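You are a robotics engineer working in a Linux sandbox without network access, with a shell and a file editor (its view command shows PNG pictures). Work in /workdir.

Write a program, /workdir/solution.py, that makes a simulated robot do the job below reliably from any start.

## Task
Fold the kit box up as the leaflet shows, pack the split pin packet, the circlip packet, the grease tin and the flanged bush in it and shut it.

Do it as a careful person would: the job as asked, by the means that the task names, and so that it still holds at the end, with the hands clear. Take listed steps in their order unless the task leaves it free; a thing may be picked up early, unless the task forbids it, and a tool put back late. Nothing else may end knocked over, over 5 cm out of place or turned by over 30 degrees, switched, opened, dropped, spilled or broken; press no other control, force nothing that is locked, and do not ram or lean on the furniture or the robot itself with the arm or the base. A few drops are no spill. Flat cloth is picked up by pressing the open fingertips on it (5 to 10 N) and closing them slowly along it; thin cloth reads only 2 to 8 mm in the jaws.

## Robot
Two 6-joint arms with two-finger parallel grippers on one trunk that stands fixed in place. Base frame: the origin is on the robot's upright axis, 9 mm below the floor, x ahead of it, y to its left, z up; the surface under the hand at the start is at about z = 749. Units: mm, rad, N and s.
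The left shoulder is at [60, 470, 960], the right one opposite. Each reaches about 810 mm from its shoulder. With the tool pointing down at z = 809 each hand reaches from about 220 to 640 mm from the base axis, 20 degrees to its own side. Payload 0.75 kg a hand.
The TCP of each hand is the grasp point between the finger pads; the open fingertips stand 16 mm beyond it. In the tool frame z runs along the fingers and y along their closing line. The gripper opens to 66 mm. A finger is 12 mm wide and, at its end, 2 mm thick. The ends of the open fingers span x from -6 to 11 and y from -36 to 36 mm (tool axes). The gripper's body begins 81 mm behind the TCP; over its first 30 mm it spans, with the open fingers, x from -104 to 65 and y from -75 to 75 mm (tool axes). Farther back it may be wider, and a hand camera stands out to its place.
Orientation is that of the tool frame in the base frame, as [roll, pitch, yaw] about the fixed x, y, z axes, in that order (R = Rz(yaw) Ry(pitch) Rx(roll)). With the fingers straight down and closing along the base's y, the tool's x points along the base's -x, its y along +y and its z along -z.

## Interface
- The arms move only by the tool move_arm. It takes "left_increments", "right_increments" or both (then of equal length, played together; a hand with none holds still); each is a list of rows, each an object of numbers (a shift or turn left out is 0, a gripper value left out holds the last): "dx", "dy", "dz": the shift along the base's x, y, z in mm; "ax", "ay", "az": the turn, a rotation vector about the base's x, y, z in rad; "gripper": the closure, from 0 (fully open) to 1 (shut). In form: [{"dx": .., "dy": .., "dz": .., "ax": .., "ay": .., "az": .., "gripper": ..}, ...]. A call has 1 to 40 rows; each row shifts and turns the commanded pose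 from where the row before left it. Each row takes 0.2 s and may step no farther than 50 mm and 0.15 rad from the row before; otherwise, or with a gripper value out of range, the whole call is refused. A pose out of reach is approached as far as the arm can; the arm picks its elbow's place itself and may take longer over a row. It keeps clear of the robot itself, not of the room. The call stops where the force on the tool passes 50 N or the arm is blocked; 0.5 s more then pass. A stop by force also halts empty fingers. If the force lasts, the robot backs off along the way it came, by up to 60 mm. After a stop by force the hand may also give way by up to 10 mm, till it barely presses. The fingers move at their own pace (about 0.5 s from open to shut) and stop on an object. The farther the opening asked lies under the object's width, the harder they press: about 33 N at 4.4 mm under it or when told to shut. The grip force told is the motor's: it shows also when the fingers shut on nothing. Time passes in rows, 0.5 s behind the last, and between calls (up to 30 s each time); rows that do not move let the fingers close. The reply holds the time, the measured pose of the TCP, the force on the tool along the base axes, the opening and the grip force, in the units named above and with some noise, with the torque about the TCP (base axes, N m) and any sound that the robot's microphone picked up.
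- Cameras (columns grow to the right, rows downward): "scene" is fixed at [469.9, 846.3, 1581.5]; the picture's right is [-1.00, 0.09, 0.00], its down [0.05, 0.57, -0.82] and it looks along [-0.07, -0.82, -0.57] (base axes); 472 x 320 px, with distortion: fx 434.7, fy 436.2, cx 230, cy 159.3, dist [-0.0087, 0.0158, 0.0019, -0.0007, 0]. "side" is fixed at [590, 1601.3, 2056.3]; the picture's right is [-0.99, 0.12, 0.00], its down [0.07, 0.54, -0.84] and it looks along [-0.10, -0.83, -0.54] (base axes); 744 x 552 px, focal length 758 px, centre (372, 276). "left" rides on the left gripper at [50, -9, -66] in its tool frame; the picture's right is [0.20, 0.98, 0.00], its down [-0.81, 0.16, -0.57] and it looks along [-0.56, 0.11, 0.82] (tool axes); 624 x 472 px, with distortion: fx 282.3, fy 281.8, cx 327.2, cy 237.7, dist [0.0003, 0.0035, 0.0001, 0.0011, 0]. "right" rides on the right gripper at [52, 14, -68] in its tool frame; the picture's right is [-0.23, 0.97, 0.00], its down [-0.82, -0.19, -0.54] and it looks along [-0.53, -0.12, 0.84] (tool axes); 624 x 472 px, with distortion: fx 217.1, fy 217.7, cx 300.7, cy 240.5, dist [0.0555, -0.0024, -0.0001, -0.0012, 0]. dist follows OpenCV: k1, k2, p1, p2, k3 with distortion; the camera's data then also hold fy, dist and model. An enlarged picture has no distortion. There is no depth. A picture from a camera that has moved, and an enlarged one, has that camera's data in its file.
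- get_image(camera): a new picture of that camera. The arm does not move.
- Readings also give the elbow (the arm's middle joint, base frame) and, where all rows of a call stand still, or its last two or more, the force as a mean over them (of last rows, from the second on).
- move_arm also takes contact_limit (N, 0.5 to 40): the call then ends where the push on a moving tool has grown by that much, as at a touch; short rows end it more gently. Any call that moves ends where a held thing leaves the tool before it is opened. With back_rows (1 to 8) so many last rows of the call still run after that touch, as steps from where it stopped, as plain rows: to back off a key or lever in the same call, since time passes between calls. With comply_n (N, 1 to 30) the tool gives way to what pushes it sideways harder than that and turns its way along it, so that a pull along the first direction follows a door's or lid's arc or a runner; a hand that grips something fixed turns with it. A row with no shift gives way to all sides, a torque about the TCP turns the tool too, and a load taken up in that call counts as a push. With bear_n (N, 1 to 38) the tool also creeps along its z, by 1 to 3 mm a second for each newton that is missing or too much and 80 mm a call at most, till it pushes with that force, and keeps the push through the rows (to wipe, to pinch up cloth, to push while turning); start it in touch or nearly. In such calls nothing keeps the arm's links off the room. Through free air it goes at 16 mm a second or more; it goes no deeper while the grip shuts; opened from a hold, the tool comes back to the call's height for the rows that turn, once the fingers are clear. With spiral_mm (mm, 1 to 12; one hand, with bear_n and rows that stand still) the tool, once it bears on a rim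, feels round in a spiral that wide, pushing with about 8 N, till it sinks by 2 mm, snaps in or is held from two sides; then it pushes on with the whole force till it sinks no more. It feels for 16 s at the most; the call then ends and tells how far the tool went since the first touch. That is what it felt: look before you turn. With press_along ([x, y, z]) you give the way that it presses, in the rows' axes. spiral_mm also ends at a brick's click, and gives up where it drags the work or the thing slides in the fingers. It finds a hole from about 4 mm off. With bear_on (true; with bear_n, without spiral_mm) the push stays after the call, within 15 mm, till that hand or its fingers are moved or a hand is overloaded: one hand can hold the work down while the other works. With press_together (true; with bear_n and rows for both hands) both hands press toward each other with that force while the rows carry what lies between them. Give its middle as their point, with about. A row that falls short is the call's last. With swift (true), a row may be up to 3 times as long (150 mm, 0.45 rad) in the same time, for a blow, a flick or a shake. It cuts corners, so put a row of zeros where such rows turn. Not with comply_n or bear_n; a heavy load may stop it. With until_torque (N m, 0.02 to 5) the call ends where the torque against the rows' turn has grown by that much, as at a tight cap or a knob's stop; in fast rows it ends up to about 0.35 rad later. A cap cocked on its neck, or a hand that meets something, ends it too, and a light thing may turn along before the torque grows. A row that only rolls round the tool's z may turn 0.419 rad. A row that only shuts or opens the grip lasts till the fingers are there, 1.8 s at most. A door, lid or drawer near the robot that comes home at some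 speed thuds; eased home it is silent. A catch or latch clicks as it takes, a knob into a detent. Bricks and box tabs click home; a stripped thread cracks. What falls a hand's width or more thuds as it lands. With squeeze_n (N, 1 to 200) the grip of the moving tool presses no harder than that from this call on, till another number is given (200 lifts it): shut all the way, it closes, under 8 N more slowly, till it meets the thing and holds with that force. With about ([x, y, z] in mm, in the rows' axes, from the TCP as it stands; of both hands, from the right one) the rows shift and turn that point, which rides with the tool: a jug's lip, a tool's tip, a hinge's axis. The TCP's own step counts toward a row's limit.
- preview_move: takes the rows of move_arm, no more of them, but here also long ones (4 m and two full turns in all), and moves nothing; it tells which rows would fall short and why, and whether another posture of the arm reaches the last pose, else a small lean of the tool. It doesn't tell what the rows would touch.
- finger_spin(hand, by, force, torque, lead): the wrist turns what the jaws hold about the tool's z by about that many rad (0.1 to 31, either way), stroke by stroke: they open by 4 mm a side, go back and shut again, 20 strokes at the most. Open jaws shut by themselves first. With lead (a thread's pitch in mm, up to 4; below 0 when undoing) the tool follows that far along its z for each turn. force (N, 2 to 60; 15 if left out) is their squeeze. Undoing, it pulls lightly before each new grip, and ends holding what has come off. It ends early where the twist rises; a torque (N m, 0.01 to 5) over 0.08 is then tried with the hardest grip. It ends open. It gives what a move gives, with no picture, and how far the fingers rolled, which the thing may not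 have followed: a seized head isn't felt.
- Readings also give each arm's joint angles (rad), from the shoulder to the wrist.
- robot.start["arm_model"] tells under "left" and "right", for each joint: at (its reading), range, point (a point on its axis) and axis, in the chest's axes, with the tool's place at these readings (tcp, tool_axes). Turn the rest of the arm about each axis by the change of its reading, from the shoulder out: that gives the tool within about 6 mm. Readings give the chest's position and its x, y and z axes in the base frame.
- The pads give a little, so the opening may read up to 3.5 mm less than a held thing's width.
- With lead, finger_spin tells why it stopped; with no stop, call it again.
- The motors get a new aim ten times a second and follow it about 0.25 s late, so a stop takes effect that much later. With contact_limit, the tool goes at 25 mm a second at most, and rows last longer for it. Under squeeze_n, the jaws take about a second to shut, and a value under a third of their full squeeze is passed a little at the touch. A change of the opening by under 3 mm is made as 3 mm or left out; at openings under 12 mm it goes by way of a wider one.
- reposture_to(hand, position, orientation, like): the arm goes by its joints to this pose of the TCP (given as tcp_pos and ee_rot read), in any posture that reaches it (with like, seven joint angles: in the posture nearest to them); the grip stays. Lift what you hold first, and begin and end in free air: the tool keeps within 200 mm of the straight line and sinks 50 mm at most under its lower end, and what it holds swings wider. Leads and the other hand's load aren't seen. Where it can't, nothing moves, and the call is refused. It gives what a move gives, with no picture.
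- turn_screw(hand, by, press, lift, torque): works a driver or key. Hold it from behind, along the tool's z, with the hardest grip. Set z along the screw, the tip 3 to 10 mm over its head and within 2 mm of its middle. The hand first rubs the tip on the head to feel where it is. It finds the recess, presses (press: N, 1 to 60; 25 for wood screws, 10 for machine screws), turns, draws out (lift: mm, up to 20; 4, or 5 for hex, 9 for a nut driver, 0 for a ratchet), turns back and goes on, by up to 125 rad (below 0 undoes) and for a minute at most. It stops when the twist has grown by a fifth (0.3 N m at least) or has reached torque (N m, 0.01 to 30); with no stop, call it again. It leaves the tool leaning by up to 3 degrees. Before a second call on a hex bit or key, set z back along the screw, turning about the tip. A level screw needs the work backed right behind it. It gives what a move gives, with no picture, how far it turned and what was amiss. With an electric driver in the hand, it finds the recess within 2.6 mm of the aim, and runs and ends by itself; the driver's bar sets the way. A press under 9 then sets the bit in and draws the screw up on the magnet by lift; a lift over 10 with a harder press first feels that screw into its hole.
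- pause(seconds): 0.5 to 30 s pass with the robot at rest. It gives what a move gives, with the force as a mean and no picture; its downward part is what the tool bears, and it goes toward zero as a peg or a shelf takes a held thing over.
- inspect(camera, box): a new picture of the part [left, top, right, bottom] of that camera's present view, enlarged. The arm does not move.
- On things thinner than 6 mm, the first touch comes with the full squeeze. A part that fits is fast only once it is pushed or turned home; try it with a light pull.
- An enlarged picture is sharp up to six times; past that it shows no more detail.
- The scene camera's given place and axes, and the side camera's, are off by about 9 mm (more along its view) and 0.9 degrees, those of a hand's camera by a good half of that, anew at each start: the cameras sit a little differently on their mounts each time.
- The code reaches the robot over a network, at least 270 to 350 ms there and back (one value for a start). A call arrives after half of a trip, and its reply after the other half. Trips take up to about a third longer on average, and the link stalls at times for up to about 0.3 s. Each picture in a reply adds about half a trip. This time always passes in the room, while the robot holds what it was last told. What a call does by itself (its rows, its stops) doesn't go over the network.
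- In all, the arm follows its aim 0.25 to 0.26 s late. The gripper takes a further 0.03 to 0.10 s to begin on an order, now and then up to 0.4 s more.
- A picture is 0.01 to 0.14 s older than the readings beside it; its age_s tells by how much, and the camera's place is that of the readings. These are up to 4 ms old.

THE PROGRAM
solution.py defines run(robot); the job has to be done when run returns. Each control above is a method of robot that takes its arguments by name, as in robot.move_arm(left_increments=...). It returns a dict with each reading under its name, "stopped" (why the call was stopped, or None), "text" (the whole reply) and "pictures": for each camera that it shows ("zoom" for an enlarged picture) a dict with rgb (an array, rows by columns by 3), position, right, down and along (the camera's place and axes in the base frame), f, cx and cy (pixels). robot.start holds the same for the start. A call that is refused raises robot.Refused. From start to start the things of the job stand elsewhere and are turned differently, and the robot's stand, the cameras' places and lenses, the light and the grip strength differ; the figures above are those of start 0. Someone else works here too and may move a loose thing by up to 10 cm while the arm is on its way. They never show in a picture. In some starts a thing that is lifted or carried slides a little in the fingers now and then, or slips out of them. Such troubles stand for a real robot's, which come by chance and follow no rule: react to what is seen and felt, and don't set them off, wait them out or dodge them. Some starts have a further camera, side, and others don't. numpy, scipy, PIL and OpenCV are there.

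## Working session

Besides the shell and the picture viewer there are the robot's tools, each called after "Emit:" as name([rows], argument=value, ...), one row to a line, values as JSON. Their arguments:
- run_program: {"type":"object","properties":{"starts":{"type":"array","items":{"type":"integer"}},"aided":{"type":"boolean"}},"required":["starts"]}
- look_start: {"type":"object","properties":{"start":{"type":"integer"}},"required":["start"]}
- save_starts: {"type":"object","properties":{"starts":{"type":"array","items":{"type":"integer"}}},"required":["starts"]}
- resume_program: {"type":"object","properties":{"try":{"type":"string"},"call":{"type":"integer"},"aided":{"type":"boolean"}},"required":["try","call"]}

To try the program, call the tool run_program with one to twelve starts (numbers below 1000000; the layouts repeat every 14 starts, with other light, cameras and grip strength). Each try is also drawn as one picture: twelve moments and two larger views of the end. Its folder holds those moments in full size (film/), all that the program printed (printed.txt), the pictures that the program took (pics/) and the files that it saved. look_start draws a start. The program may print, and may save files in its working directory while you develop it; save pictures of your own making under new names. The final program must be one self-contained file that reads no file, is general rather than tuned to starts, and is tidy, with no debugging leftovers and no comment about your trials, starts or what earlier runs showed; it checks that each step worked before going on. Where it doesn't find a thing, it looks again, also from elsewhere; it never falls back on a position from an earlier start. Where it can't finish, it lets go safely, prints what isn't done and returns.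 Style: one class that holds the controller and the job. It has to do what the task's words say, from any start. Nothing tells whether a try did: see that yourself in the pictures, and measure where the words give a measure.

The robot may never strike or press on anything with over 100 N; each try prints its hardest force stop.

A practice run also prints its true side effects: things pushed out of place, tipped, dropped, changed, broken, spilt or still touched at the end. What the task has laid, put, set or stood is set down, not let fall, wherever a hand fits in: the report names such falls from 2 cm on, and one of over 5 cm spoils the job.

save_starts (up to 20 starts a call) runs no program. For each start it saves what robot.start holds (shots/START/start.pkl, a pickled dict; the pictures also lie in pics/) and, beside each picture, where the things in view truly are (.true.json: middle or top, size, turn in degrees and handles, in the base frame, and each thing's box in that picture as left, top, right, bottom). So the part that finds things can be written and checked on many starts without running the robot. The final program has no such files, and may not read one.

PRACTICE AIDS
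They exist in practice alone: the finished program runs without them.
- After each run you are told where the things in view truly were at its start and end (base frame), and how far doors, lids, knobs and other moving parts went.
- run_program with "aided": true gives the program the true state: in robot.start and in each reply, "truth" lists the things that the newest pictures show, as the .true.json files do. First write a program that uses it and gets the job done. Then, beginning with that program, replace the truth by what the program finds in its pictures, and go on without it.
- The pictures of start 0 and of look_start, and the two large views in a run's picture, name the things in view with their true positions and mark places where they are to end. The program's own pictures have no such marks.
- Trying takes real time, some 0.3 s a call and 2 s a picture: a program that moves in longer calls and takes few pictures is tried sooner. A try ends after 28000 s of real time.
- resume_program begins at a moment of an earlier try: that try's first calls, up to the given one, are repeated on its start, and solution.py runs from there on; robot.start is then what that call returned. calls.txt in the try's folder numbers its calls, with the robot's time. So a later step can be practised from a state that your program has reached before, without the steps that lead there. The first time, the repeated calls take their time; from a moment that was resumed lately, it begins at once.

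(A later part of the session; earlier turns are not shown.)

```bash
cd /workdir; cat dev/dbg.py; cat solution.py; cat tmp/st.py; python tmp/st.py 087 0,1 'stood|flat' 167 197 203 207 | cut -c1-330
```

```text
"""Development helpers: state snapshots for resume_program, truth printing."""
import pickle,numpy as np,cv2,os,glob
from core import *
np.set_printoptions(suppress=True,linewidth=200,precision=1)
NAMES={'front wall':'front','wall top':'top','inner wall':'inner','back wall':'back','lid':'lid','lid flap':'flap'}
for w,s in HANDS.items():
    NAMES.update({w+' side':('side',s),w+' front ear':('front ear',s),w+' back ear':('back ear',s),w+' lid wing':('wing',s)})
def short(k): return k if isinstance(k,str) else 'LR'[k[1]>0]+''.join(w[0] for w in k[0].split())
class Spy:
    def __init__(s,robot): s.r=robot;s.start=robot.start;s.Refused=robot.Refused;s.n=0;s.last=robot.start;s.trace=[]
    def __getattr__(s,name):
        def f(**k):
            s.n+=1;s.last=getattr(s.r,name)(**k)
            s.trace.append((s.n,name,{a:b for a,b in s.last.items() if a!='pictures'}))
            for a in s.last['text'].splitlines():
                if any(w in a.lower() for w in('sound','hear','micro','click','thud')): print('  SOUND',s.n,a[:200])
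            return s.last
        return f
class Dbg:
    def truth(s): return {t['name']:t for t in s.robot.last.get('truth',[])}
    def true_fold(s): return {NAMES[n[8:]]:t['now'] for n,t in s.truth().items() if n[8:] in NAMES}
    def true_box(s):
        b=s.truth().get('kit box');return None if b is None else pose(rz(rad(b['yaw'])),np.array(b['centre'])-[0,0,1.5])
    def note(s,*a):
        if not s.dry or s.__dict__.get('loud'): print('  ',*a)
    def tell(s,tag,*hands):
        if s.dry: return
        o=f'[{s.robot.n}] {tag}:';b=s.truth().get('kit box')
        if b: d=inv(s.box)@s.__dict__.get("off",np.eye(4))@s.true_box();o+=' box%s y%.0f t%s'%(d[:3,3].round().astype(int),deg(np.arctan2(d[1,0],d[0,0])),b['tilt'])
        old=s.__dict__.setdefault('told',{});new={k:v for k,v in s.true_fold().items() if abs(v-old.get(k,0))>1.5};old.update(new)
        o+=' '+' '.join(f'{short(k)}={v:.0f}' for k,v in sorted(new.items(),key=lambda x:short(x[0])))
        for h in hands: o+=f" | {h[0]} {put(inv(s.box),s.tip(h)[:3,3])} e{s.box[:3,:3].T@(s.tip(h)-s.wanted(h))[:3,3]} F{(s.box[:3,:3].T@s.now[h+'_force']).round().astype(int)} w{s.now[h+'_gripper_width']:.0f} g{s.now[h+'_grasp_force']:.0f}"
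        print(' '.join(o.split()),flush=True)
    def mark(s,name):
        if s.dry: return
        pickle.dump(({k:v for k,v in s.__dict__.items() if k!='robot'},s.robot.n),open(f'state_{name}.pkl','wb'));print('MARK',name,s.robot.n,flush=True)
    @classmethod
    def restore(cls,robot,run,name):
        s=cls.__new__(cls);d,n=pickle.load(open(f'/workdir/runs/{run}/state_{name}.pkl','rb'));s.__dict__.update(d);s.robot=Spy(robot);s.robot.n=n;s.__dict__.pop('last',0);return s
    @classmethod
    def find(cls,robot,*runs):
        best=None
        for f in sum([glob.glob(f'/workdir/runs/{r}_start*/state_*.pkl') for r in runs],[]):
            if f.split('/')[-2].split('start')[1]!=os.getcwd().split('start')[-1] and 'start' in os.getcwd(): continue
            now=pickle.load(open(f,'rb'))[0]['now'];e=abs(now['t']-robot.start['t'])/5+sum(norm(np.subtract(now[h+'_tcp_pos'],robot.start[h+'_tcp_pos'])) for h in HANDS)
            if best is None or e<best[0]: best=e,f
        print('  from',best);return cls.restore(robot,best[1].split('/')[-2],best[1].split('state_')[1][:-4])
    def snap(s,tag,cam='scene',at=(0,0,30),r=130):
        if s.dry: return
        sh=s.shoot(cam) if cam in HANDS else s.shoot(cam,put(s.box,at),r);cv2.imwrite(f'v{s.robot.n:03d}_{tag}.png',sh['rgb'][...,::-1]);return sh
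    def at(s,p,z=(0,0,-1),y=(1,0,0)):
        z=unit(z);x=unit(np.cross(y,z));return s.box@pose(np.c_[x,np.cross(z,x),z],p)
    def to(s,h,T,width=None):
        q=s.joints_for(h,T,None);print('  q',h,np.round(q,2).tolist());s.swing(h,q,width)
    def play(s,tracks,free=True):
        super().play(tracks,free)
        if s.dry: return
        with open('lag.pkl','ab') as f:
            for h in tracks:
                q=s.joints(h);ax,pt,T=s.chain(h,q);J=np.cross(ax,(T@TIP)[:3,3]-pt)*1e-3
                pickle.dump(dict(n=s.robot.n,h=h,q=q,e=q-s.solve(h,s.aim[h],q)-s.lag_terms(h,q,0*q)@s.lag[h],d=s.drift[h].copy(),t=J@s.now[h+'_force'],p=s.push[h]),f)
    def upright(s,h,p,bend=.6):
        P=put(s.box,p);d=s.box[:3,:3].T@unit((s.shoulder[h]-P)*[1,1,0])
        for a in range(0,80,3):
            z=lean(a,d)
            if s.joints_for(h,s.at(p,z,np.cross(d,EZ)),None)[2]>bend: return z,np.cross(d,EZ)
def guarded(f):
    def run(robot):
        import sys
        out=sys.stdout;sys.stdout=open('full.txt','w')
        inner(robot)
        sys.stdout.close();sys.stdout=out
        print(''.join([l[:160] for l in open('full.txt') if not l.startswith((' ','[','MARK','STEP','blank','calib'))][-4:]))
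    def inner(robot):
        try: f(robot)
        except Exception as e:
            import traceback;print('ERROR',repr(e),[(x.name,x.lineno) for x in traceback.extract_tb(e.__traceback__)][1:])
    return run
def lean(a,d=(1,0,0)): return -np.cos(rad(a))*EZ-np.sin(rad(a))*unit(d)
from job import *
class X(Dbg,Job):
    trust=True
    def log(s,tag,shots,**k):
        S=[{**{a:b for a,b in x.items() if a not in('tan','hue','light','rgb','free')},'png':cv2.imencode('.png',np.dstack([x['rgb'],x['free'].astype('u1')]))[1]} for x in shots]
        pickle.dump(dict(shots=S,box=s.box,fold=dict(s.fold),tray=s.tray,things=s.truth(),off=s.__dict__.get('off'),**k),open(f'log_{s.robot.n:04d}_{tag}.pkl','wb'))
    def shoot(s,*a,**k):
        sh=super().shoot(*a,**k);s.__dict__.setdefault('T',{}).update(s.truth());return sh
    def fine_box(s,T):
        F={NAMES[n[8:]]:t['now'] for n,t in T.items() if n[8:] in NAMES};fr=s.frames({**s.fold,**F});A=[];B=[]
        if 'kit box' in T: A.append((0,0));B.append(T['kit box']['centre'][:2])
        for n,t in T.items():
            k=NAMES.get(n[8:]);p=k
            while p and p!='floor' and p in F: p=PANELS[p][0]
            if k and p=='floor': A.append(put(fr[PANELS[k][0]],(*PANELS[k][1],1.5))[:2]);B.append(t['pivot'][:2])
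        if len(A)<3: return None,F
        A=np.array(A)@[1,1j];B=np.array(B)@[1,1j];a=np.angle(((B-B.mean())*np.conj(A-A.mean())).sum());c=B.mean()-A.mean()*np.exp(1j*a)
        return pose(rz(a),(c.real,c.imag,s.box[2,3])),F
    def true_box(s):
        b=s.truth().get('kit box');return None if b is None else pose(rz(rad(b['yaw'])),(*b['centre'][:2],s.box[2,3]+b['centre'][2]-s.__dict__.setdefault('z0',b['centre'][2])))
    def anchor(s): s.off=s.box@inv(s.fine_box(s.T)[0]);s.true_box()
    def look(s,expect=(),place=None):
        s.fold.update(expect)
        if place is not None: s.box=place
        if s.dry: return
        shots=s.glance();B,F=s.fine_box(s.T);B=None if B is None else s.off@B
        s.log('look',shots,expect=dict(expect),B=B,F=F)
        share=s.fit(shots,list(expect));s.judge('look %.2f'%share,B,F)
        if share<.18: raise RuntimeError('the box is not where it should be')
    def glance(s): s.T={};return super().glance()
    def refit(s,shots):
        B,F=s.fine_box(s.T);B=None if B is None else s.off@B
        s.log('review',shots,expect={},B=B,F=F);super().refit(shots);s.judge('review',B,F)
    def judge(s,o,B,F):
        if B is not None:
            d=inv(B)@s.box
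            if s.apart(B,s.box)>5:
                o+=' BADPOSE %s %.1f'%(d[:2,3],deg(heading(d)))
                if not s.trust: s.box=B
        for k,v in F.items():
            if abs(v-s.fold[k])>6 and k not in s.fast:
                o+=' BAD %s %.0f/%.0f'%(short(k),s.fold[k],v)
                if not s.trust: s.fold[k]=v
        s.robot.last=dict(s.robot.last,truth=list(s.T.values()));s.tell(o)
    def begin(s,k,name):
        print('STEP',k,name,'t=%.0f'%s.now['t'],'call',s.robot.n,flush=True)
        pickle.dump(({k:v for k,v in s.__dict__.items() if k!='robot'},s.robot.n),open(f'state_{s.robot.n}.pkl','wb'))
        if k>=s.__dict__.get('last',99) or s.attempt>=s.__dict__.get('most',9): raise SystemError('enough')
    def go(s):
        left=s.work()
        if left: print('FAILED',left[0]);return
        for h in HANDS: s.clear(h)
        s.mark('end');s.look();print('DONE',{short(k):round(v) for k,v in s.true_fold().items()})
R,L='right','left'
import sys,os;sys.path[:0]=['/workdir/dev']
from dbg import *
@guarded
def run(robot):
    s=X(Spy(robot));s.most=5
    if int(os.getcwd().split('start')[-1])%4==1: s.fixed.pop('side',0)
    s.survey(); s.anchor(); s.go()
import sys,re,glob
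# st.py run step(s) pattern [starts]: lines of full.txt within these steps
steps=sys.argv[2].split(',');pat=re.compile(sys.argv[3])
for d in sorted(glob.glob(f'/workdir/runs/{sys.argv[1]}_start*')):
    n=d.split('start')[1]
    if sys.argv[4:] and n not in sys.argv[4:]: continue
    on=False;print('==',n)
    for l in open(d+'/full.txt'):
        m=re.match(r'STEP (\d+).*call (\d+)',l)
        if m: on=m[1] in steps or '@'+m[2] in steps
        elif on and pat.search(l):
            l=re.sub(r'-?\d+\.\d*',lambda x:str(round(float(x[0]))) if not x[0].startswith('0.') or len(x[0])<4 else x[0],l)
            print(re.sub(r'\[ ','[',' '.join(l.split())).replace(' y0 t0','').replace(' y-0 t0','').replace('box[0 0 0]','')[:200])
== 167
[102] stood:  | r [92 -1 11] e[-1 -1 -2] F[2 -2 14] w65 g0
[104] flat: box[0 1 0] y-1 t0 Rbe=-15 Rfe=-15 Rs=142 | r [72 0 10] e[1 0 -1 ] F[4 -2 23] w24 g5
[145] stood: box[0 1 0] | r [-91 -1 12] e[2 -1 -1] F[2 -3 16] w66 g0
[147] flat: box[3 0 0] Lbe=-9 Lfe=-9 Ls=141 | r [-72 -2 12] e[-1 -2 1] F[-3 0 15] w25 g5
== 197
[119] stood: box[-1 0 0] | r [81 199 13] e[-1 -2 -2] F[2 -1 19] w64 g0
[121] flat: box[-2 2 0] y-1 t0 Rw=172 | r [61 201 5] e[0 0 1] F[0 0 17] w20 g1
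[167] stood: box[0 1 0] | r [94 -2 12] e[1 -2 -1] F[2 -1 15] w65 g0
[169] flat: box[0 2 0] Rbe=-11 Rfe=-11 Rs=140 | r [73 -1 10] e[2 -1 -1] F[6 -2 24] w24 g4
[205] stood: box[1 0 0] | r [-90 -1 12] e[4 -1 -2] F[-2 0 18] w65 g0
[207] flat: box[-2 -1 0] Lbe=-22 Lfe=-22 Ls=144 | r [-72 -1 11] e[-1 -1 0] F[-1 -2 19] w26 g10
== 203
[103] stood: box[0 -1 0] | r [91 1 11] e[-2 1 -1] F[-1 0 8] w66 g0
[105] flat: box[1 0 0] Rbe=-16 Rfe=-16 Rs=142 | r [70 1 11] e[0 1 0] F[5 1 20] w26 g7
[156] stood:  | r [-89 0 12] e[4 0 -2] F[3 -2 21] w65 g0
[158] flat:  Lbe=-17 Lfe=-17 Ls=142 | r [-69 1 11] e[2 1 0] F[2 -2 23] w27 g9
== 207
[101] stood: box[-1 1 0] | r [92 1 12] e[-1 1 0] F[4 -2 17] w65 g0
[103] flat: box[-2 2 0] Rbe=-10 Rfe=-10 Rs=139 | r [72 1 11] e[1 1 0] F[4 -2 25] w24 g2
[157] stood: box[1 1 0] | r [-91 -1 13 ] e[2 -1 0] F[2 -2 18] w66 g0
[159] flat: box[-1 1 0] y1 t0 Lbe=-20 Lfe=-20 Ls=143 | r [-74 -2 12] e[-4 -2 1] F[-4 2 16] w24 g4
```

```bash
cd /workdir; sed -n 310,415p dev/core.py; python tmp/st.py 087 7 '.' 203 205 207 | cut -c1-230 | head -150
```

```text
                print('  slip stop', slip[1])  # dev
                count = int(slip[1]) - (done + int(slip[1]) == length)
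            done += count
        for hand in tracks:
            if hand + ' hand out of reach' in self.now['text']:
                print('  out of reach', hand)  # dev
                self.resume(hand, False)
                if norm((self.tip(hand) - self.tip_at(hand, tracks[hand][-1][0]))[:3, 3]) > 12:
                    raise RuntimeError(f'the {hand} hand fell short')
            elif free and norm(self.push[hand]) < .01:
                self.learn_lag(hand, np.abs(self.goal[hand] - before[hand]).max())

    def resume(self, hand, reset):
        """Takes the commanded pose up again after a stop: it was reset to the reading, or is reckoned from it."""
        q = self.goal[hand] = self.joints(hand)
        self.push[hand], self.aim[hand] = np.zeros(3), self.reading(hand)
        if not reset:
            self.aim[hand] = self.chain(hand, q - self.lag_terms(hand, q, self.drift[hand]) @ self.lag[hand])[2]
            self.lag_spread[hand][:6, :6] += np.diag([6, 6, 6, 20, 20, 20]) ** 2

    def track(self, hand, tips, speed, push=None, width=None):
        """Rows through the fingertip poses, eased in and out; push and width change on the way."""
        rate, last = min(.55, speed / 60), self.wanted(hand)
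        postures, places, times = [self.goal[hand]], [-1], [0]
        for index, tip in enumerate(tips):
            length, angle = norm(tip[:3, 3] - last[:3, 3]), norm(turn_of(tip[:3, :3] @ last[:3, :3].T))
            count = int(max(length / 8, angle / .03)) + 1
            for share in np.arange(1, count + 1) / count:
                q = self.joints_for(hand, blend(last, tip, share), postures[-1])
                times.append(times[-1] + max(length / count / speed, angle / count / rate,
                                             np.abs(q - postures[-1]).max() / rate / 1.2, 1e-3))
                postures.append(q)
                places.append(index - 1 + share)
            last = tip
        postures = np.array(postures)
        if (postures[1:] < LOW).any() or (postures[1:] > HIGH).any():
            raise RuntimeError(f'the {hand} hand cannot reach')
        count = int(np.ceil(times[-1] / .2)) + 2
        pace = np.minimum(1, np.minimum(np.arange(1, count + 1) / 2, np.arange(count, 0, -1) / 3))
        pushes = np.vstack([self.push[hand], self.push[hand] if push is None else push])
        widths = np.atleast_1d(self.width[hand] if width is None else width)
        rows = []
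        for share in np.cumsum(pace) / pace.sum():
            place = np.interp(share * times[-1], times, places)
            stage = share if len(pushes) == 2 else place + 1
            rows.append((np.array([np.interp(share * times[-1], times, column) for column in postures.T]),
                         np.array([np.interp(stage, np.arange(len(pushes)), column) for column in pushes.T]),
                         np.interp(place, np.arange(len(widths)), widths)))
        return rows

    def move(self, hand, *tips, speed=100, push=None, width=None, free=True):
        self.play({hand: self.track(hand, tips or [self.wanted(hand)], speed, push, width)}, free)

    def settle(self, hand, within=1.0):
        for _ in range(3):
            if norm(self.tip(hand)[:3, 3] - self.wanted(hand)[:3, 3]) < within:
                break
            goal, self.goal[hand] = self.goal[hand], self.joints(hand)
            self.play({hand: [(goal, self.push[hand], self.width[hand])]})

    def wait(self, seconds):
        if not self.dry:
            self.now = self.robot.pause(seconds=seconds)

    def swing(self, hand, q, width=None):
        """Goes through free air by the joints."""
        start = self.goal[hand]
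        tips = [self.tip_at(hand, start + share * (q - start)) for share in np.linspace(0, 1, 13)[1:]]
        self.move(hand, *tips, speed=170, width=width)

    # ------------------------------------------------------------------ cameras

    @staticmethod
    def lens_pose(shot):
        u, _, v = np.linalg.svd(np.c_[shot['right'], shot['down'], shot['along']])
        return pose(u @ v, shot['position'])

    @staticmethod
    def pixels(shot, points):
        """Projects points given in the camera's frame."""
        depth = np.maximum(points[..., 2], 1e-3)
        x, y = points[..., 0] / depth, points[..., 1] / depth
        k = shot.get('dist', np.zeros(5))
        r = np.minimum(x * x + y * y, 3.5)
        gain = 1 + r * (k[0] + r * (k[1] + r * k[4]))
        a, b = np.clip(x, -2, 2), np.clip(y, -2, 2)
        u = x * gain + 2 * k[2] * a * b + k[3] * (r + 2 * a * a)
        v = y * gain + 2 * k[3] * a * b + k[2] * (r + 2 * b * b)
        return np.stack([shot['f'] * u + shot['cx'], shot.get('fy', shot['f']) * v + shot['cy']], -1)

    def hulls(self, hand, q, width):
        """The arm as convex lumps, each given by its corners."""
        _, points, tool = self.chain(hand, q + self.zero[hand])
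        crank = points[1] + rz(q[0]) @ ry(q[1]) @ (UPPER_ARM * EZ)
        return ([put(tool, (FINGER + width / 2 * EY) * [1, s, 1]) for s in (1, -1)]
                + [put(tool, list(itertools.product(*block))) for block in BLOCKS]
                + [np.r_[points[2] + BALL, points[3] + BALL], np.r_[points[1] + 1.6 * BALL, points[2] + BALL, crank + BALL]])

    def shoot(self, camera, about=None, radius=200):
        """A picture with its true camera pose and a mask of what the arms leave in sight."""
        if about is None:
            shot = dict(self.robot.get_image(camera=camera)['pictures'][camera])
        else:
            lens = self.lens[camera]
            centre = put(inv(self.fixed[camera]), about)
            middle, reach = self.pixels(lens, centre), lens['f'] * radius / centre[2] * np.array([1.25, .85])
== 203
move to [374 -248] -110 [-99, (48, -99), (50, -99), (50, 1), (51, -99), (53, -99), (54, 4)]
choose r (('side', -1), 0, 1, 0) 18
[320] carried: box[-40 -50 1] y39 t0 | r [-122 -116 30] e[2 -1 1 ] F[5 1 1] w2 g23
[325] look 0.65: 
choose r (1, 70, 0, 0) thing 7
choose l (-85, 35, 0, -30, -30) limits 4
choose r ((20, 40), 0, -60, 0) card 18
choose l (-85, 30, 10, -30, -30) card 5
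choose r ((20, 40), 0, -60, 0) card 18
choose l (-85, 35, 10, -30, -30) thing 3
choose r ((20, 40), 0, -60, 0) card 18
choose l (-85, 30, 20, -30, -30) thing 5
choose r ((20, 40), 0, -60, 0) card 18
choose l (-85, 35, 20, -30, -30) thing 3
choose r ((20, 25), 0, -60, 0) card 15
choose l (-85, 40, 0, -30, -30) platform 0
choose r ((20, 40), 0, -60, 0) card 18
[335] front: box[0 1 0] front=28 inner=4 top=54 | l [-70 -97 62 ] e[1 2 4] F[1 -3 -4] w66 g0 | r [22 39 2] e[2 -1 -1] F[2 2 29] w65 g0
[336] front: box[0 1 0] Lfe=100 Ls=81 Rfe=100 Rs=81 front=92 inner=12 top=50 | l [-81 -31 83] e[-9 1 6] F[-18 -21 20] w66 g1 | r [22 39 2] e[2 -1 -1] F[3 1 28] w66 g0
[337] front: box[0 1 0] Lfe=96 Rfe=96 front=89 inner=6 top=56 | l [-88 -32 77] e[-6 1 -6] F[2 3 4] w65 g0 | r [22 39 2 ] e[2 -1 -1 ] F[5 0 36] w66 g0
[343] look 0.62 BAD top 72/33 BAD front 18/48 BAD Rfe 87/80: box[-1 0 0] Lfe=80 Rfe=80 front=48 inner=1 top=33
[343] front: box[-1 0 0] | l [-92 -32 73] e[-10 1 -10] F[1 1 0] w66 g0
lock the front wall: the front wall is not up
[353] look 0.63 BAD top 72/33: box[0 1 0] Ls=79
choose r (0, 0) 18
[367] review BAD top 44/33: box[-1 0 0]
choose r (-1, 55, 0, 8) limits 9
choose l (-85, 35, 0, -20, 0) limits 11
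choose r ((20, 40), 0, -60, 0) card 18
[378] front: box[-1 0 0] Lfe=86 Ls=77 Rfe=86 front=77 top=36 | l [-93 -52 83] e[-8 10 3] F[-3 -4 2] w66 g0 | r [21 38 2] e[1 -2 -1] F[2 2 30] w65 g0
[379] front: box[-1 0 0] Lfe=136 Rfe=145 Rs=78 front=98 inner=4 top=66 | l [-93 -24 75 ] e[-8 4 0] F[-8 -11 9] w66 g0 | r [21 38 2] e[1 -2 -1] F[3 2 26] w65 g0
[380] front: box[-1 0 0] Lfe=126 Ls=75 Rfe=124 Rs=76 front=96 top=63 | l [-94 -27 76] e[-1 -2 1] F[3 1 8] w64 g0 | r [21 38 2] e[1 -2 -1] F[1 2 33] w65 g0
[386] look 0.64 BAD Lfe 89/126 BAD inner 25/4 BAD top 69/62 BAD Rfe 80/124: 
[386] front:  | l [-93 -27 76] e[-1 -1 1] F[2 1 9] w65 g0
choose r (-1, 55, 0, 8) limits 9
[390] hook:  Lfe=130 Ls=77 Rfe=129 Rs=78 inner=12 top=61 | r [56 -62 54] e[3 -2 7] F[14 -11 37] w54 g0 | l [-95 -26 75 ] e[-3 -1 0 ] F[2 2 4] w65 g0
lock the front wall: a move was stopped in row 7 (right hand): the force on the tool passed its limit at 50 N
[401] look 0.63 BAD inner 25/2 BAD top 92/35 BAD Lfe 89/80:  y-1 t0 Lfe=80 Rfe=82 front=55 inner=2 top=35
choose r (0, 0) 18
[420] review BAD inner 21/2 BAD top 21/35: box[0 1 0]
move to [326 -212] -170 [-12, (28, 2), (35, 3), (36, 5)]
choose r (('side', -1), 0, -1, 0) limits 18
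[425] carried: box[-24 -82 0] y-61 t0 | r [-76 14 28] e[0 0 0] F[-5 3 -2] w2 g19
[430] look 0.59 BAD inner 20/1 BAD top 20/35:  y1 t0
choose r (-1, 70, -10, 0) platform 9
choose l (-85, 50, 10, -10, 0) limits 7
choose r ((20, 10), 15, 60, 180) 18
choose l (-85, 40, 20, -10, 0) limits 7
choose r ((20, 10), 15, 60, 180) 18
choose l (-85, 55, 0, -10, 0) limits 6
choose r ((20, 10), 15, 60, 180) 18
choose l (-85, 45, 10, -10, 0) limits 5
choose r ((20, 10), 15, 60, 180) 18
choose l (-85, 40, 20, 0, -15) limits 5
choose r ((20, 10), 15, 60, 180) 18
choose l (-85, 40, 0, 0, 0) limits 1
choose r ((20, 10), 15, 60, 180) thing 13
[442] front:  y1 t0 Lfe=84 Ls=76 Rfe=85 front=73 | l [-79 -63 91] e[6 3 -1] F[2 -5 1] w66 g1 | r [21 12 4 ] e[1 2 0] F[2 6 26] w66 g0
[443] front:  y1 t0 Lfe=117 Ls=78 Rfe=119 front=95 inner=3 top=61 | l [-80 -37 86 ] e[5 2 -1] F[4 -10 10] w65 g0 | r [21 12 4] e[1 2 0] F[1 6 26] w66 g0
[444] front:  Lfe=119 | l [-80 -37 85] e[1 1 -1] F[1 -2 9] w64 g0 | r [21 12 4] e[1 2 0] F[1 5 31] w66 g0
[450] look 0.63 BAD Lfe 80/119 BAD inner 14/4 BAD Rfe 93/119: 
[450] front:  | l [-79 -37 85] e[1 1 -1] F[-1 -1 8] w64 g0
choose r (-1, 70, -10, 0) platform 9
[455] hook:  Lfe=123 Ls=80 Rfe=123 Rs=80 inner=14 top=63 | r [71 -62 54] e[1 -2 8] F[4 2 25] w56 g3 | l [-79 -37 84] e[1 1 -2] F[1 0 3] w65 g0
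[456] hook:  top=66 | r [71 -54 54] e[1 -4 10] F[4 -2 26] w41 g1
[460] look 0.68 BAD Rfe 98/125 BAD Lfe 104/125:  Lfe=125 Ls=83 Rfe=125 Rs=83 front=93
lock the front wall: a move was stopped in row 5 (right hand): the force on the tool passed its limit at 60 N
[471] look 0.57 BAD inner 15/8 BAD top 68/39 BAD Rfe 98/84 BAD front 47/55:  Lfe=84 Ls=85 Rfe=84 Rs=84 front=55 inner=8 top=39
choose r (0, 0) 18
[489] review BAD front 47/55: 
move to [362 -248] -150 [-99, (30, 1), (30, -4), (34, 4)]
choose r (('side', -1), -40, -1, 0) 18
[494] carried: box[-20 -7 0] y12 t0 Ls=83 | r [-115 -68 29] e[0 0 0] F[3 1 0] w2 g20
[499] look 0.59 BAD front 48/54: 
choose r (1, 70, 0, 0) platform 6
choose l (-85, 40, 20, -20, 0) thing 4
choose r ((20, 25), 0, 90, 0) card 16
choose l (-85, 40, 20, -10, -15) limits 4
choose r ((20, 10), 15, 90, 180) card 15
choose l (-85, 50, 10, -20, 0) thing 4
choose r ((20, 25), 0, 90, 0) card 16
choose l (-85, 50, 10, -10, -15) limits 4
choose r ((-20, 10), 25, 90, 180) thing 15
choose l (-85, 40, 20, 0, -30) limits 2
choose r ((20, 10), 15, 90, 180) card 15
choose l (-85, 55, 0, -20, 0) thing 2
choose r ((20, 25), 0, 90, 0) card 16
[512] front:  Lfe=86 Rfe=86 front=73 | l [-86 -64 88] e[0 2 0] F[0 -6 3] w66 g0 | r [22 25 2] e[2 0 -1] F[4 3 24] w66 g0
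[513] front:  Lfe=132 Ls=80 Rfe=142 Rs=82 front=95 top=66 | l [-86 -39 83] e[-1 -1 -2 ] F[1 -12 10] w65 g0 | r [22 25 2] e[2 0 -1] F[4 3 27] w66 g0
[514] front:  Lfe=127 Rfe=127 Rs=80 | l [-86 -40 83] e[0 0 0] F[0 1 8] w64 g0 | r [21 25 2 ] e[1 0 -1 ] F[5 4 31] w66 g0
[520] look 0.63 BAD Lfe 84/127 BAD Rfe 89/125:  Rfe=125
[520] front:  | l [-85 -40 83] e[0 0 0] F[0 -2 10] w64 g0
choose r (1, 55, 10, 0) platform 4
[523] hook:  inner=17 top=63 | r [57 -62 53] e[2 -2 6] F[9 0 26] w57 g2 | l [-85 -40 83] e[0 0 0] F[0 1 7] w64 g0
[524] hook:  Lfe=129 Ls=82 Rfe=127 Rs=82 top=65 | r [57 -55 54] e[2 -4 9] F[11 -3 31] w40 g0
[528] look 0.63 BAD Rfe 87/128 BAD top 41/67 BAD Lfe 91/130 BAD front 107/94:  front=94 top=67
lock the front wall: a move was stopped in row 4 (right hand): the force on the tool passed its limit at 66 N
[539] look 0.46 BAD inner 17/8 BAD Lfe 91/84 BAD Rbe 69/79: box[0 2 0] Lfe=84 Ls=84 Rfe=84 Rs=84 front=55 inner=8 top=40
choose r (0, 0) 18
[554] review: 
move to [314 -212] -170 [-26, (23, 1), (24, 1), (32, 2), (32, -2), (32, 8)]
choose r (('side', -1), 0, -1, 0) 18
[560] carried: box[27 -83 0] y-17 t0 | r [-72 -52 29] e[1 1 0] F[-5 -1 0] w2 g19
[565] look 0.64: 
choose r (-1, 55, -10, 0) platform 9
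choose l (-85, 40, 10, -10, 0) thing 1
choose r ((20, 40), 0, 60, 0) card 17
choose l (-85, 45, 0, -10, 0) thing 1
choose r ((20, 10), 15, 60, 180) card 14
choose l (-85, 50, 0, -10, 0) thing 1
choose r ((20, 40), 0, 60, 0) card 17
choose l (-85, 35, 10, -10, 0) thing 0
choose r ((20, 10), 15, 60, 180) card 14
choose l (-85, 45, 10, -10, 0) thing 1
choose r ((20, 40), 0, 60, 0) card 17
choose l (-85, 35, 20, -10, 0) thing 1
choose r ((20, 40), 0, 60, 0) card 17
[577] front:  Lfe=86 Ls=82 Rfe=87 front=74 | l [-87 -56 86] e[-2 2 0] F[0 -3 2] w66 g0 | r [24 42 2] e[4 2 0] F[3 4 27] w65 g0
[578] front:  Lfe=100 Rfe=100 front=92 inner=15 top=59 | l [-87 -34 83] e[-2 -1 1] F[6 -21 15] w66 g0 | r [24 42 2] e[4 2 -1] F[3 6 26] w65 g0
[579] front:  | l [-87 -35 82] e[0 1 -1 ] F[0 1 10] w64 g0 | r [24 42 2] e[4 2 -1] F[3 5 34] w65 g0
[585] look 0.64 BAD Lfe 82/100 BAD Rfe 84/100:  top=61
[585] front:  | l [-86 -36 82] e[0 0 -1] F[0 0 10] w64 g0
choose r (-1, 70, -10, 0) platform 7
[589] hook:  Lfe=97 Ls=86 Rfe=98 inner=30 top=67 | r [70 -60 46] e[0 0 0] F[0 -1 5] w57 g0 | l [-86 -36 80] e[1 0 -3] F[-1 3 2] w65 g0
[590] hook:  Rfe=96 Rs=87 top=72 | r [71 -52 45 ] e[1 -2 1] F[-3 -7 5] w42 g0
[594] look 0.69 BAD top 81/72 BAD inner 19/28:  inner=28
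[595] hook:  Lfe=93 Ls=90 Rfe=93 Rs=90 inner=54 top=92 | r [70 -57 18] e[0 -1 3] F[0 -3 10] w37 g4
[598] hook: box[-1 3 0] Lfe=91 Rfe=91 inner=80 top=83 | r [71 -60 18] e[1 6 4] F[5 8 16] w22 g21
[599] hook: box[-1 3 0] front=89 inner=99 top=73 | r [70 -63 18] e[0 1 4] F[5 5 16] w14 g18
[602] look 0.70 BAD inner 111/100: 
choose l ((-55, -64, 54), 60, -30, 90) thing 6
[609] ridge:  inner=102 | l [-50 -52 53] e[1 -3 -1] F[1 -4 17] w0 g0 | r [70 -67 18] e[0 1 4] F[3 3 10] w13 g6
[611] ridge:  | l [-50 -52 53] e[1 -3 -2] F[0 2 24] w0 g0 | r [70 -67 18] e[0 1 4 ] F[4 3 16] w13 g7
[613] ridge:  | l [-50 -52 52] e[1 -3 -2] F[1 1 34] w0 g0 | r [70 -67 17] e[0 1 4] F[3 3 20] w13 g7
[620] ridge: box[-1 2 0] y1 t0 inner=104 top=70 | l [-52 -52 57] e[-1 -3 -2] F[1 0 -2] w0 g0 | r [72 -64 10] e[2 3 -4] F[1 0 0] w13 g7
[622] ridge: box[-1 3 0] y1 t0 inner=108 | l [-51 -54 53] e[-1 -4 -1] F[0 -1 25] w0 g0 | r [71 -64 10] e[2 3 -4] F[0 0 -1] w10 g8
[624] ridge: box[-1 3 0] y1 t0 | l [-51 -53 53] e[0 -4 -1 ] F[0 -2 33] w0 g0 | r [71 -64 10] e[1 3 -4 ] F[1 1 0] w10 g8
[631] ridge: box[-1 2 0] y1 t0 inner=103 | l [-51 -52 57] e[0 -3 -2] F[-1 2 -2] w0 g0 | r [72 -64 9 ] e[2 3 -4] F[1 0 0] w14 g5
[633] ridge: box[-1 2 0] y1 t0 | l [-51 -53 53] e[0 -4 -1 ] F[2 1 23] w0 g0 | r [72 -64 9 ] e[2 3 -4] F[0 0 -1] w14 g5
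[635] ridge: box[-1 2 0] y1 t0 | l [-51 -53 53] e[0 -4 -1] F[-2 4 30] w0 g0 | r [72 -64 9] e[2 3 -5] F[1 -1 2] w14 g5
[639] ridge: box[-1 2 0] y1 t0 | l [-51 -54 53] e[0 -4 -1] F[2 -4 23] w0 g0 | r [71 -65 9 ] e[2 3 -4] F[1 2 0] w15 g1
lock the front wall: the tabs did not click
[649] look 0.64 BAD top 58/52:  Lfe=85 Ls=86 Rfe=85 Rs=86 front=56 inner=63 top=52
choose r (0, 0) 18
[664] review BAD inner 56/63 BAD top 59/52: 
ERROR SystemError('enough') [('run', 7), ('go', 129), ('work', 1198), ('begin', 127)]
== 205
choose r (1, 70, 0, 0) thing 7
choose l (-85, 45, 10, -30, 0) card 7Exception ignored on flushing sys.stdout:
BrokenPipeError: [Errno 32] Broken pipe
```

```bash
cd /workdir; python tmp/st.py 087 7 '^\[|lock|SOUND|slip|reach' 205 | cut -c1-200; python tmp/st.py 087 @331,@418 '^\[|lock|SOUND|slip|reach|choose l \(\(' 207 | cut -c1-200
```

```text
== 205
[338] front: box[1 1 0] front=27 top=59 | l [-80 -96 65] e[-1 2 1] F[0 -3 -4] w66 g0 | r [22 12 4] e[2 2 0] F[2 2 32] w66 g0
[339] front: box[1 1 0] Lfe=103 Ls=82 Rfe=104 front=92 inner=8 | l [-81 -39 88] e[-1 -1 4] F[1 -22 16] w65 g0 | r [22 12 4] e[2 2 -1] F[2 3 25] w66 g0
[340] front: box[1 1 0] top=64 | l [-80 -40 88] e[1 0 -1] F[0 3 8] w64 g0 | r [22 12 4] e[2 2 0] F[3 4 34] w66 g0
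[345] look 0.66 BAD inner 0/7 BAD Lfe 86/103 BAD Rfe 79/104: 
[345] front:  | l [-81 -41 88] e[1 0 -1] F[0 3 9] w64 g0
[349] hook:  Ls=88 Rs=88 inner=15 top=77 | r [71 -60 48] e[1 0 1] F[1 -1 13] w57 g1 | l [-82 -43 84] e[0 -2 -4] F[1 1 3] w66 g0
[350] hook:  Lfe=101 Ls=90 Rfe=102 Rs=90 top=84 | r [71 -53 44] e[1 -2 0] F[0 -4 6] w41 g0
[353] look 0.65 BAD Rfe 90/102 BAD Lfe 90/101: box[-1 0 0]
slip stop 13
[355] hook: box[-1 2 1] y1 t0 Lfe=90 Rfe=90 front=90 inner=52 top=97 | r [70 -55 15] e[0 1 0] F[2 -1 -2] w36 g2
[358] hook: box[-4 5 1] y-0 t1 inner=59 | r [66 -57 17] e[-4 9 2] F[2 5 4] w27 g17
[359] hook: box[-4 0 1] | r [66 -62 18] e[-4 2 5] F[2 0 2] w22 g16
[360] hook: box[-5 -1 0] y1 t0 front=89 inner=63 | r [66 -63 20] e[-4 1 6] F[-1 -1 2] w20 g16
[361] hook: box[-4 1 0] | r [66 -63 22] e[-4 1 8] F[2 0 9] w20 g20
[365] look 0.62 BAD top 47/95 BAD inner 101/65 BAD Lfe 98/90:  inner=65 top=95
[370] ridge: box[0 -1 0] | l [-65 -52 51] e[0 -3 -3] F[-2 -8 13] w0 g0 | r [70 -64 23] e[-4 1 9] F[1 0 6] w20 g7
[372] ridge: box[0 -1 0] | l [-65 -52 51] e[-1 -3 -3] F[0 -3 23] w0 g0 | r [70 -64 23] e[-4 1 9] F[0 0 3] w20 g7
[374] ridge: box[0 -1 0] | l [-65 -52 50] e[-1 -3 -4] F[-1 0 34] w0 g0 | r [70 -64 22] e[-4 1 9] F[-1 -2 13] w20 g7
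[381] ridge: box[0 -1 0] | l [-63 -51 55] e[1 -2 -3] F[0 3 -3] w1 g0 | r [71 -63 19] e[-3 2 5] F[-1 0 0] w21 g9
[383] ridge:  | l [-64 -53 51] e[0 -4 -3] F[0 -10 25] w0 g0 | r [71 -63 18] e[-3 3 5 ] F[-3 0 -5] w21 g9
[385] ridge:  | l [-64 -53 51] e[0 -4 -4] F[0 -6 35] w0 g0 | r [71 -63 18] e[-3 3 5] F[-3 0 0] w21 g8
[392] ridge:  y1 t0 | l [-62 -51 57] e[2 -2 -2] F[0 2 -2] w1 g0 | r [72 -63 19] e[-3 3 5] F[-1 -1 -2] w21 g7
[394] ridge:  y1 t0 | l [-63 -53 51] e[1 -4 -3] F[0 -9 22] w0 g0 | r [72 -63 18] e[-3 3 5 ] F[-1 0 -5] w21 g7
[396] ridge:  y1 t0 | l [-63 -53 51] e[1 -4 -3] F[0 -2 32] w0 g0 | r [72 -62 18] e[-3 3 5 ] F[-2 0 0] w21 g8
[400] ridge:  y1 t0 inner=62 top=97 | l [-63 -53 51] e[1 -3 -3] F[0 -5 26] w0 g0 | r [72 -62 18] e[-3 3 5] F[0 -1 -4] w21 g8
lock the front wall: the tabs did not click
[409] look 0.43 BAD inner 93/38 BAD Lfe 98/83:  Lfe=83 Ls=84 Rfe=82 Rs=83 front=52 inner=38 top=57
[424] review: box[0 -1 0]
[437] front: box[-1 0 0] Lfe=91 Rfe=97 front=72 top=64 | l [-85 -55 85] e[0 2 4] F[1 -6 4] w66 g0 | r [21 25 3] e[1 0 0] F[4 4 27] w65 g0
[438] front: box[-1 0 0] Lfe=110 Ls=87 Rfe=116 Rs=87 front=89 top=62 | l [-84 -36 83] e[1 0 1] F[0 -4 8] w65 g0 | r [21 25 3] e[1 0 0] F[4 4 25] w65 g0
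[439] front: box[-1 0 0] Lfe=105 Rfe=106 front=85 top=65 | l [-84 -38 82] e[0 -1 -1] F[0 3 8] w64 g0 | r [21 25 3] e[1 0 0] F[5 3 25] w65 g0
[444] look 0.65 BAD Rfe 84/106: 
[444] front:  | l [-84 -37 82] e[0 -1 -1] F[-2 3 9] w64 g0
[447] hook:  inner=35 top=69 | r [59 -60 46] e[4 1 -1] F[3 0 8] w56 g0 | l [-84 -37 81] e[0 -1 -2] F[0 2 7] w64 g0
[448] hook:  Lfe=102 Ls=89 Rfe=104 Rs=89 front=84 inner=30 top=76 | r [59 -55 46] e[4 -5 1] F[2 -5 10] w45 g10
[451] look 0.59 BAD Rfe 78/104 BAD inner 20/30 BAD top 86/76 BAD Lfe 90/102: 
slip stop 11
[453] hook: box[-1 1 0] y1 t0 Lfe=89 Rfe=89 front=88 inner=72 top=79 | r [56 -58 18] e[1 -2 3] F[0 -3 7] w36 g2
slip stop 5
[457] hook: box[-1 2 0] y1 t0 Lfe=92 Rfe=92 front=91 inner=75 top=86 | r [56 -60 16] e[1 6 1] F[8 5 8] w24 g20
[458] hook: box[-1 2 0] y1 t0 Lfe=90 Rfe=90 front=89 inner=81 top=84 | r [55 -61 16] e[0 4 2] F[5 3 8] w19 g20
[459] hook: box[0 2 0] inner=84 | r [56 -62 17 ] e[1 2 4] F[2 1 6] w18 g20
[460] hook: box[0 2 0] inner=87 top=80 | r [56 -62 17] e[1 2 4] F[1 0 7] w17 g20
[464] look 0.65 BAD inner 112/90 BAD top 60/78: box[-1 0 0] inner=90 top=78
[471] ridge: box[-1 0 0] inner=93 top=76 | l [-64 -51 53] e[1 -1 -1] F[0 -6 14] w0 g16 | r [55 -66 17] e[1 2 4] F[0 -1 1] w16 g7
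[473] ridge: box[-1 0 0] | l [-64 -51 53] e[0 -1 -1] F[0 -5 23] w0 g16 | r [54 -66 17 ] e[0 2 4] F[-2 -2 6] w16 g7
[475] ridge: box[-1 0 0] | l [-64 -51 53] e[0 -1 -1] F[0 -2 33] w0 g15 | r [54 -66 17] e[1 2 3] F[-2 -1 10] w16 g6
[482] ridge: box[-1 1 1] y0 t1 inner=96 top=74 | l [-65 -51 57 ] e[-1 -1 -1] F[0 3 -2] w0 g16 | r [56 -66 15] e[2 2 1] F[-1 -1 -2] w16 g8
[484] ridge: box[0 0 1] | l [-65 -52 53] e[-1 -2 -1] F[1 -5 23] w0 g15 | r [57 -65 14] e[3 2 1] F[-1 0 0] w16 g8
[486] ridge:  | l [-65 -52 53] e[-1 -2 -1] F[0 -6 30] w0 g16 | r [57 -65 14] e[4 3 0] F[-5 -1 -1] w16 g9
[493] ridge: box[1 3 1] inner=109 top=70 | l [-64 -51 57] e[0 -1 -1] F[0 3 -3] w0 g15 | r [58 -65 14] e[4 3 0] F[0 -1 0] w10 g6
[495] ridge: box[0 4 1] | l [-65 -51 54 ] e[-1 -2 0] F[1 -6 24] w0 g16 | r [57 -64 14] e[3 3 0] F[-2 0 0] w10 g6
[497] ridge: box[0 4 0] | l [-65 -51 54] e[0 -2 0] F[0 0 32] w0 g16 | r [57 -64 13] e[3 4 0] F[-2 -1 4] w10 g6
[501] ridge: box[0 4 0] | l [-65 -51 54] e[0 -1 0] F[1 -8 28] w0 g16 | r [58 -64 13] e[4 4 0] F[0 0 -2] w14 g0
lock the front wall: the tabs did not click
[510] look 0.54 BAD top 61/70: box[-1 0 0]
[523] review BAD inner 117/108: box[0 -1 0]
[530] carried: box[-22 -82 1] y-16 t1 | r [-121 -53 30] e[-3 13 1] F[7 5 4] w2 g20
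[534] look 0.66 BAD top 61/70 BAD inner 117/107: box[1 0 0]
[541] carried: box[5 -11 1] y-1 t0 inner=107 | r [-98 -10 32] e[-2 0 2 ] F[-4 -3 0] w2 g20
[545] look 0.63 BAD top 61/70 BAD inner 117/107: box[0 1 0]
[554] front: box[0 1 0] front=91 | l [-88 -41 66] e[-3 -7 -2] F[1 -14 8] w66 g0 | r [20 13 4] e[0 3 0] F[4 6 31] w66 g0
[555] front: box[0 1 0] Rs=88 inner=64 top=57 | l [-83 -43 57] e[2 -5 -11] F[3 -8 3] w66 g0 | r [20 13 4 ] e[0 3 0] F[4 5 34] w66 g0
[556] front: box[0 1 0] Lfe=87 Ls=86 Rfe=87 Rs=86 front=72 inner=59 top=53 | l [-84 -51 43] e[-1 -7 -14] F[0 1 -1] w66 g0 | r [20 13 4] e[0 3 0] F[3 5 35] w66 g0
lock the front wall: the finger is not on the front wall
[565] look 0.51 BAD Lfe 90/83 BAD inner 117/58 BAD Rfe 91/82 BAD top 61/52: box[0 1 0] Lfe=83 Rfe=82 Rs=83 front=52
[578] review BAD inner 52/58 BAD Rfe 91/82 BAD top 58/52: box[1 1 0]
[589] front: box[1 1 0] Lfe=91 Ls=84 Rfe=102 front=70 inner=55 | l [-80 -62 77] e[-2 2 3] F[1 -7 3] w66 g0 | r [23 27 3] e[3 2 0] F[2 3 28] w66 g0
[590] front: box[1 1 0] Lfe=116 Ls=88 Rfe=126 Rs=90 front=92 inner=49 | l [-80 -42 78] e[-2 -1 1] F[2 -8 10] w65 g0 | r [23 27 3] e[3 2 0] F[1 3 25] w66 g0
[591] front: box[1 1 0] Lfe=89 Ls=86 Rfe=120 Rs=88 front=88 | l [-80 -46 77] e[0 -3 -1] F[-1 1 10] w65 g0 | r [23 27 3] e[3 2 0] F[1 3 25] w66 g0
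[596] look 0.67 BAD top 90/53 BAD Rfe 91/119: 
[596] front:  | l [-80 -47 77] e[0 -3 -1] F[0 2 10] w65 g0
[601] hook:  Rfe=117 | r [71 -57 45] e[1 3 -2 ] F[1 -1 4] w56 g0 | l [-81 -48 76] e[0 -4 -2 ] F[2 -3 4] w65 g0
[602] hook: box[-2 10 0] y2 t0 Rfe=89 Rs=85 front=86 inner=65 top=57 | r [71 -44 36] e[1 7 -8] F[-3 -4 0] w40 g0
[605] look 0.61 BAD inner 17/65 BAD top 77/57: 
slip stop 13
[607] hook: box[1 4 0] Rfe=91 Rs=87 front=89 inner=90 top=62 | r [72 -55 12] e[2 2 -3] F[-1 -4 2] w36 g3
[610] hook: box[-2 11 4] y0 t3 Ls=88 back=3 inner=109 top=71 | r [68 -58 16] e[-2 9 1] F[4 5 4] w10 g20
[611] hook: box[0 4 4] y0 t1 back=0 | r [69 -64 15] e[-1 0 1] F[2 1 1] w8 g20
[613] look 0.53 BAD inner 137/109 BAD top 44/71: box[0 -2 4] y0 t1
[620] ridge: box[0 -2 3] y0 t2 Rs=89 inner=104 top=76 | l [-49 -51 54] e[-1 -1 0] F[2 -3 15] w0 g13 | r [70 -70 14] e[0 1 0] F[1 1 -5] w9 g7
SOUND 622 heard: click, click
[622] ridge: box[1 -1 1] y1 t0 inner=100 top=80 | l [-48 -51 53] e[0 -1 -1] F[1 4 22] w0 g12 | r [71 -68 10 ] e[1 2 -4] F[0 -1 -7] w9 g7
[622] ridge: box[1 -1 1] y1 t0 | l [-48 -51 53] e[0 -1 -1] F[1 4 22] w0 g12 | r [71 -68 10 ] e[1 2 -4] F[0 -1 -7] w9 g7
[624] ridge: box[1 -1 1] y1 t1 inner=90 top=89 | l [-48 -52 51] e[0 -2 -3] F[1 0 25] w0 g12 | r [70 -69 12] e[0 1 -2 ] F[1 1 0] w14 g0
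[631] look 0.57 BAD top 57/91 BAD Lfe 109/90: box[-1 -3 0] inner=88 top=91
== 207
[340] carried: box[8 -61 0] y-2 t0 | r [-95 -58 30] e[-1 1 0] F[3 0 1] w2 g19
[345] look 0.66: 
[356] front: box[-1 -1 0] front=27 inner=4 top=41 | l [-90 -96 61] e[-5 1 2] F[-1 0 -4] w66 g2 | r [20 10 5] e[0 0 1] F[4 4 29] w66 g0
[357] front: box[-1 -1 0] Lfe=99 Ls=80 Rfe=99 Rs=80 front=92 inner=8 top=48 | l [-89 -32 88] e[-4 0 7] F[2 -11 11] w65 g0 | r [19 11 5] e[-1 1 0] F[2 6 27] w66 g0
[358] front: box[-2 0 0] y-1 t0 Lfe=97 Rfe=97 front=90 top=50 | l [-89 -34 88] e[0 -1 0] F[-2 2 9] w64 g0 | r [19 11 5] e[-1 1 1] F[4 4 30] w66 g0
[364] look 0.64 BAD inner 0/8 BAD Lfe 78/97 BAD top 58/50 BAD Rfe 77/97: box[-1 0 0] y-1 t0
[364] front: box[-1 0 0] y-1 t0 | l [-87 -34 88] e[0 -1 0] F[-1 2 8] w64 g0
[369] hook: box[-1 0 0] Ls=89 Rs=89 inner=13 top=85 | r [71 -61 46] e[1 -1 -1] F[0 -2 6] w55 g0 | l [-86 -37 81 ] e[1 -4 -7] F[0 0 1] w66 g0
[370] hook: box[-2 10 0] Lfe=90 Rfe=90 inner=11 top=97 | r [70 -45 40] e[0 6 -4] F[-3 -2 3] w40 g2
[374] look 0.76 BAD Lfe 80/90 BAD inner 20/11 BAD front 108/90: box[-1 0 0]
[375] hook: box[-3 4 0] y1 t0 inner=52 | r [69 -55 13] e[-1 1 -1] F[-1 -1 6] w36 g2
[378] hook: box[-3 9 0] inner=110 top=70 | r [68 -64 14] e[-2 3 -1] F[2 3 7] w11 g33
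[379] hook: box[-1 7 0] inner=113 top=67 | r [70 -63 13] e[0 1 -1] F[2 2 1] w8 g26
[382] look 0.72 BAD inner 105/113: 
choose l ((-55, -64, 54), 65, -30, -90) limits -3
SOUND 388 heard: click, click
[388] ridge:  inner=100 top=80 | l [-50 -50 53] e[1 -1 -2] F[1 -3 14] w0 g0 | r [70 -71 13] e[0 1 -1] F[1 1 1] w9 g7
[388] ridge:  | l [-50 -50 53] e[1 -1 -2] F[1 -3 14] w0 g0 | r [70 -71 13] e[0 1 -1] F[1 1 1] w9 g7
[388] ridge:  | l [-50 -50 53] e[1 -1 -2] F[1 -3 14] w0 g0 | r [70 -71 13] e[0 1 -1] F[1 1 1] w9 g7
out of reach left
[390] ridge:  inner=93 top=87 | l [-50 -51 53] e[0 0 0] F[-2 6 17] w0 g0 | r [71 -71 13] e[0 1 -1] F[1 2 2] w14 g0
lock the front wall: the left hand cannot reach
[403] look 0.64 BAD top 80/90 BAD inner 105/89: box[-1 0 0] inner=89 top=90
[418] review: box[0 -1 0]
[431] front: box[-3 3 0] y-3 t0 | l [-91 -42 71] e[-6 -3 0] F[-5 2 0] w66 g1 | r [20 13 4] e[0 3 1] F[1 6 38] w66 g0
[432] front: box[-3 2 0] y-3 t0 | l [-76 -46 61] e[9 -3 -12] F[3 -5 2] w66 g0 | r [20 12 4] e[0 2 1] F[2 5 37] w66 g0
[433] front: box[-3 2 0] y-3 t0 | l [-71 -54 40] e[5 -8 -20] F[1 1 -1] w66 g0 | r [20 12 4] e[0 2 1] F[2 5 36] w66 g0
lock the front wall: the finger is not on the front wall
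[443] look 0.66: box[-1 1 0]
[459] review BAD inner 95/89: 
```

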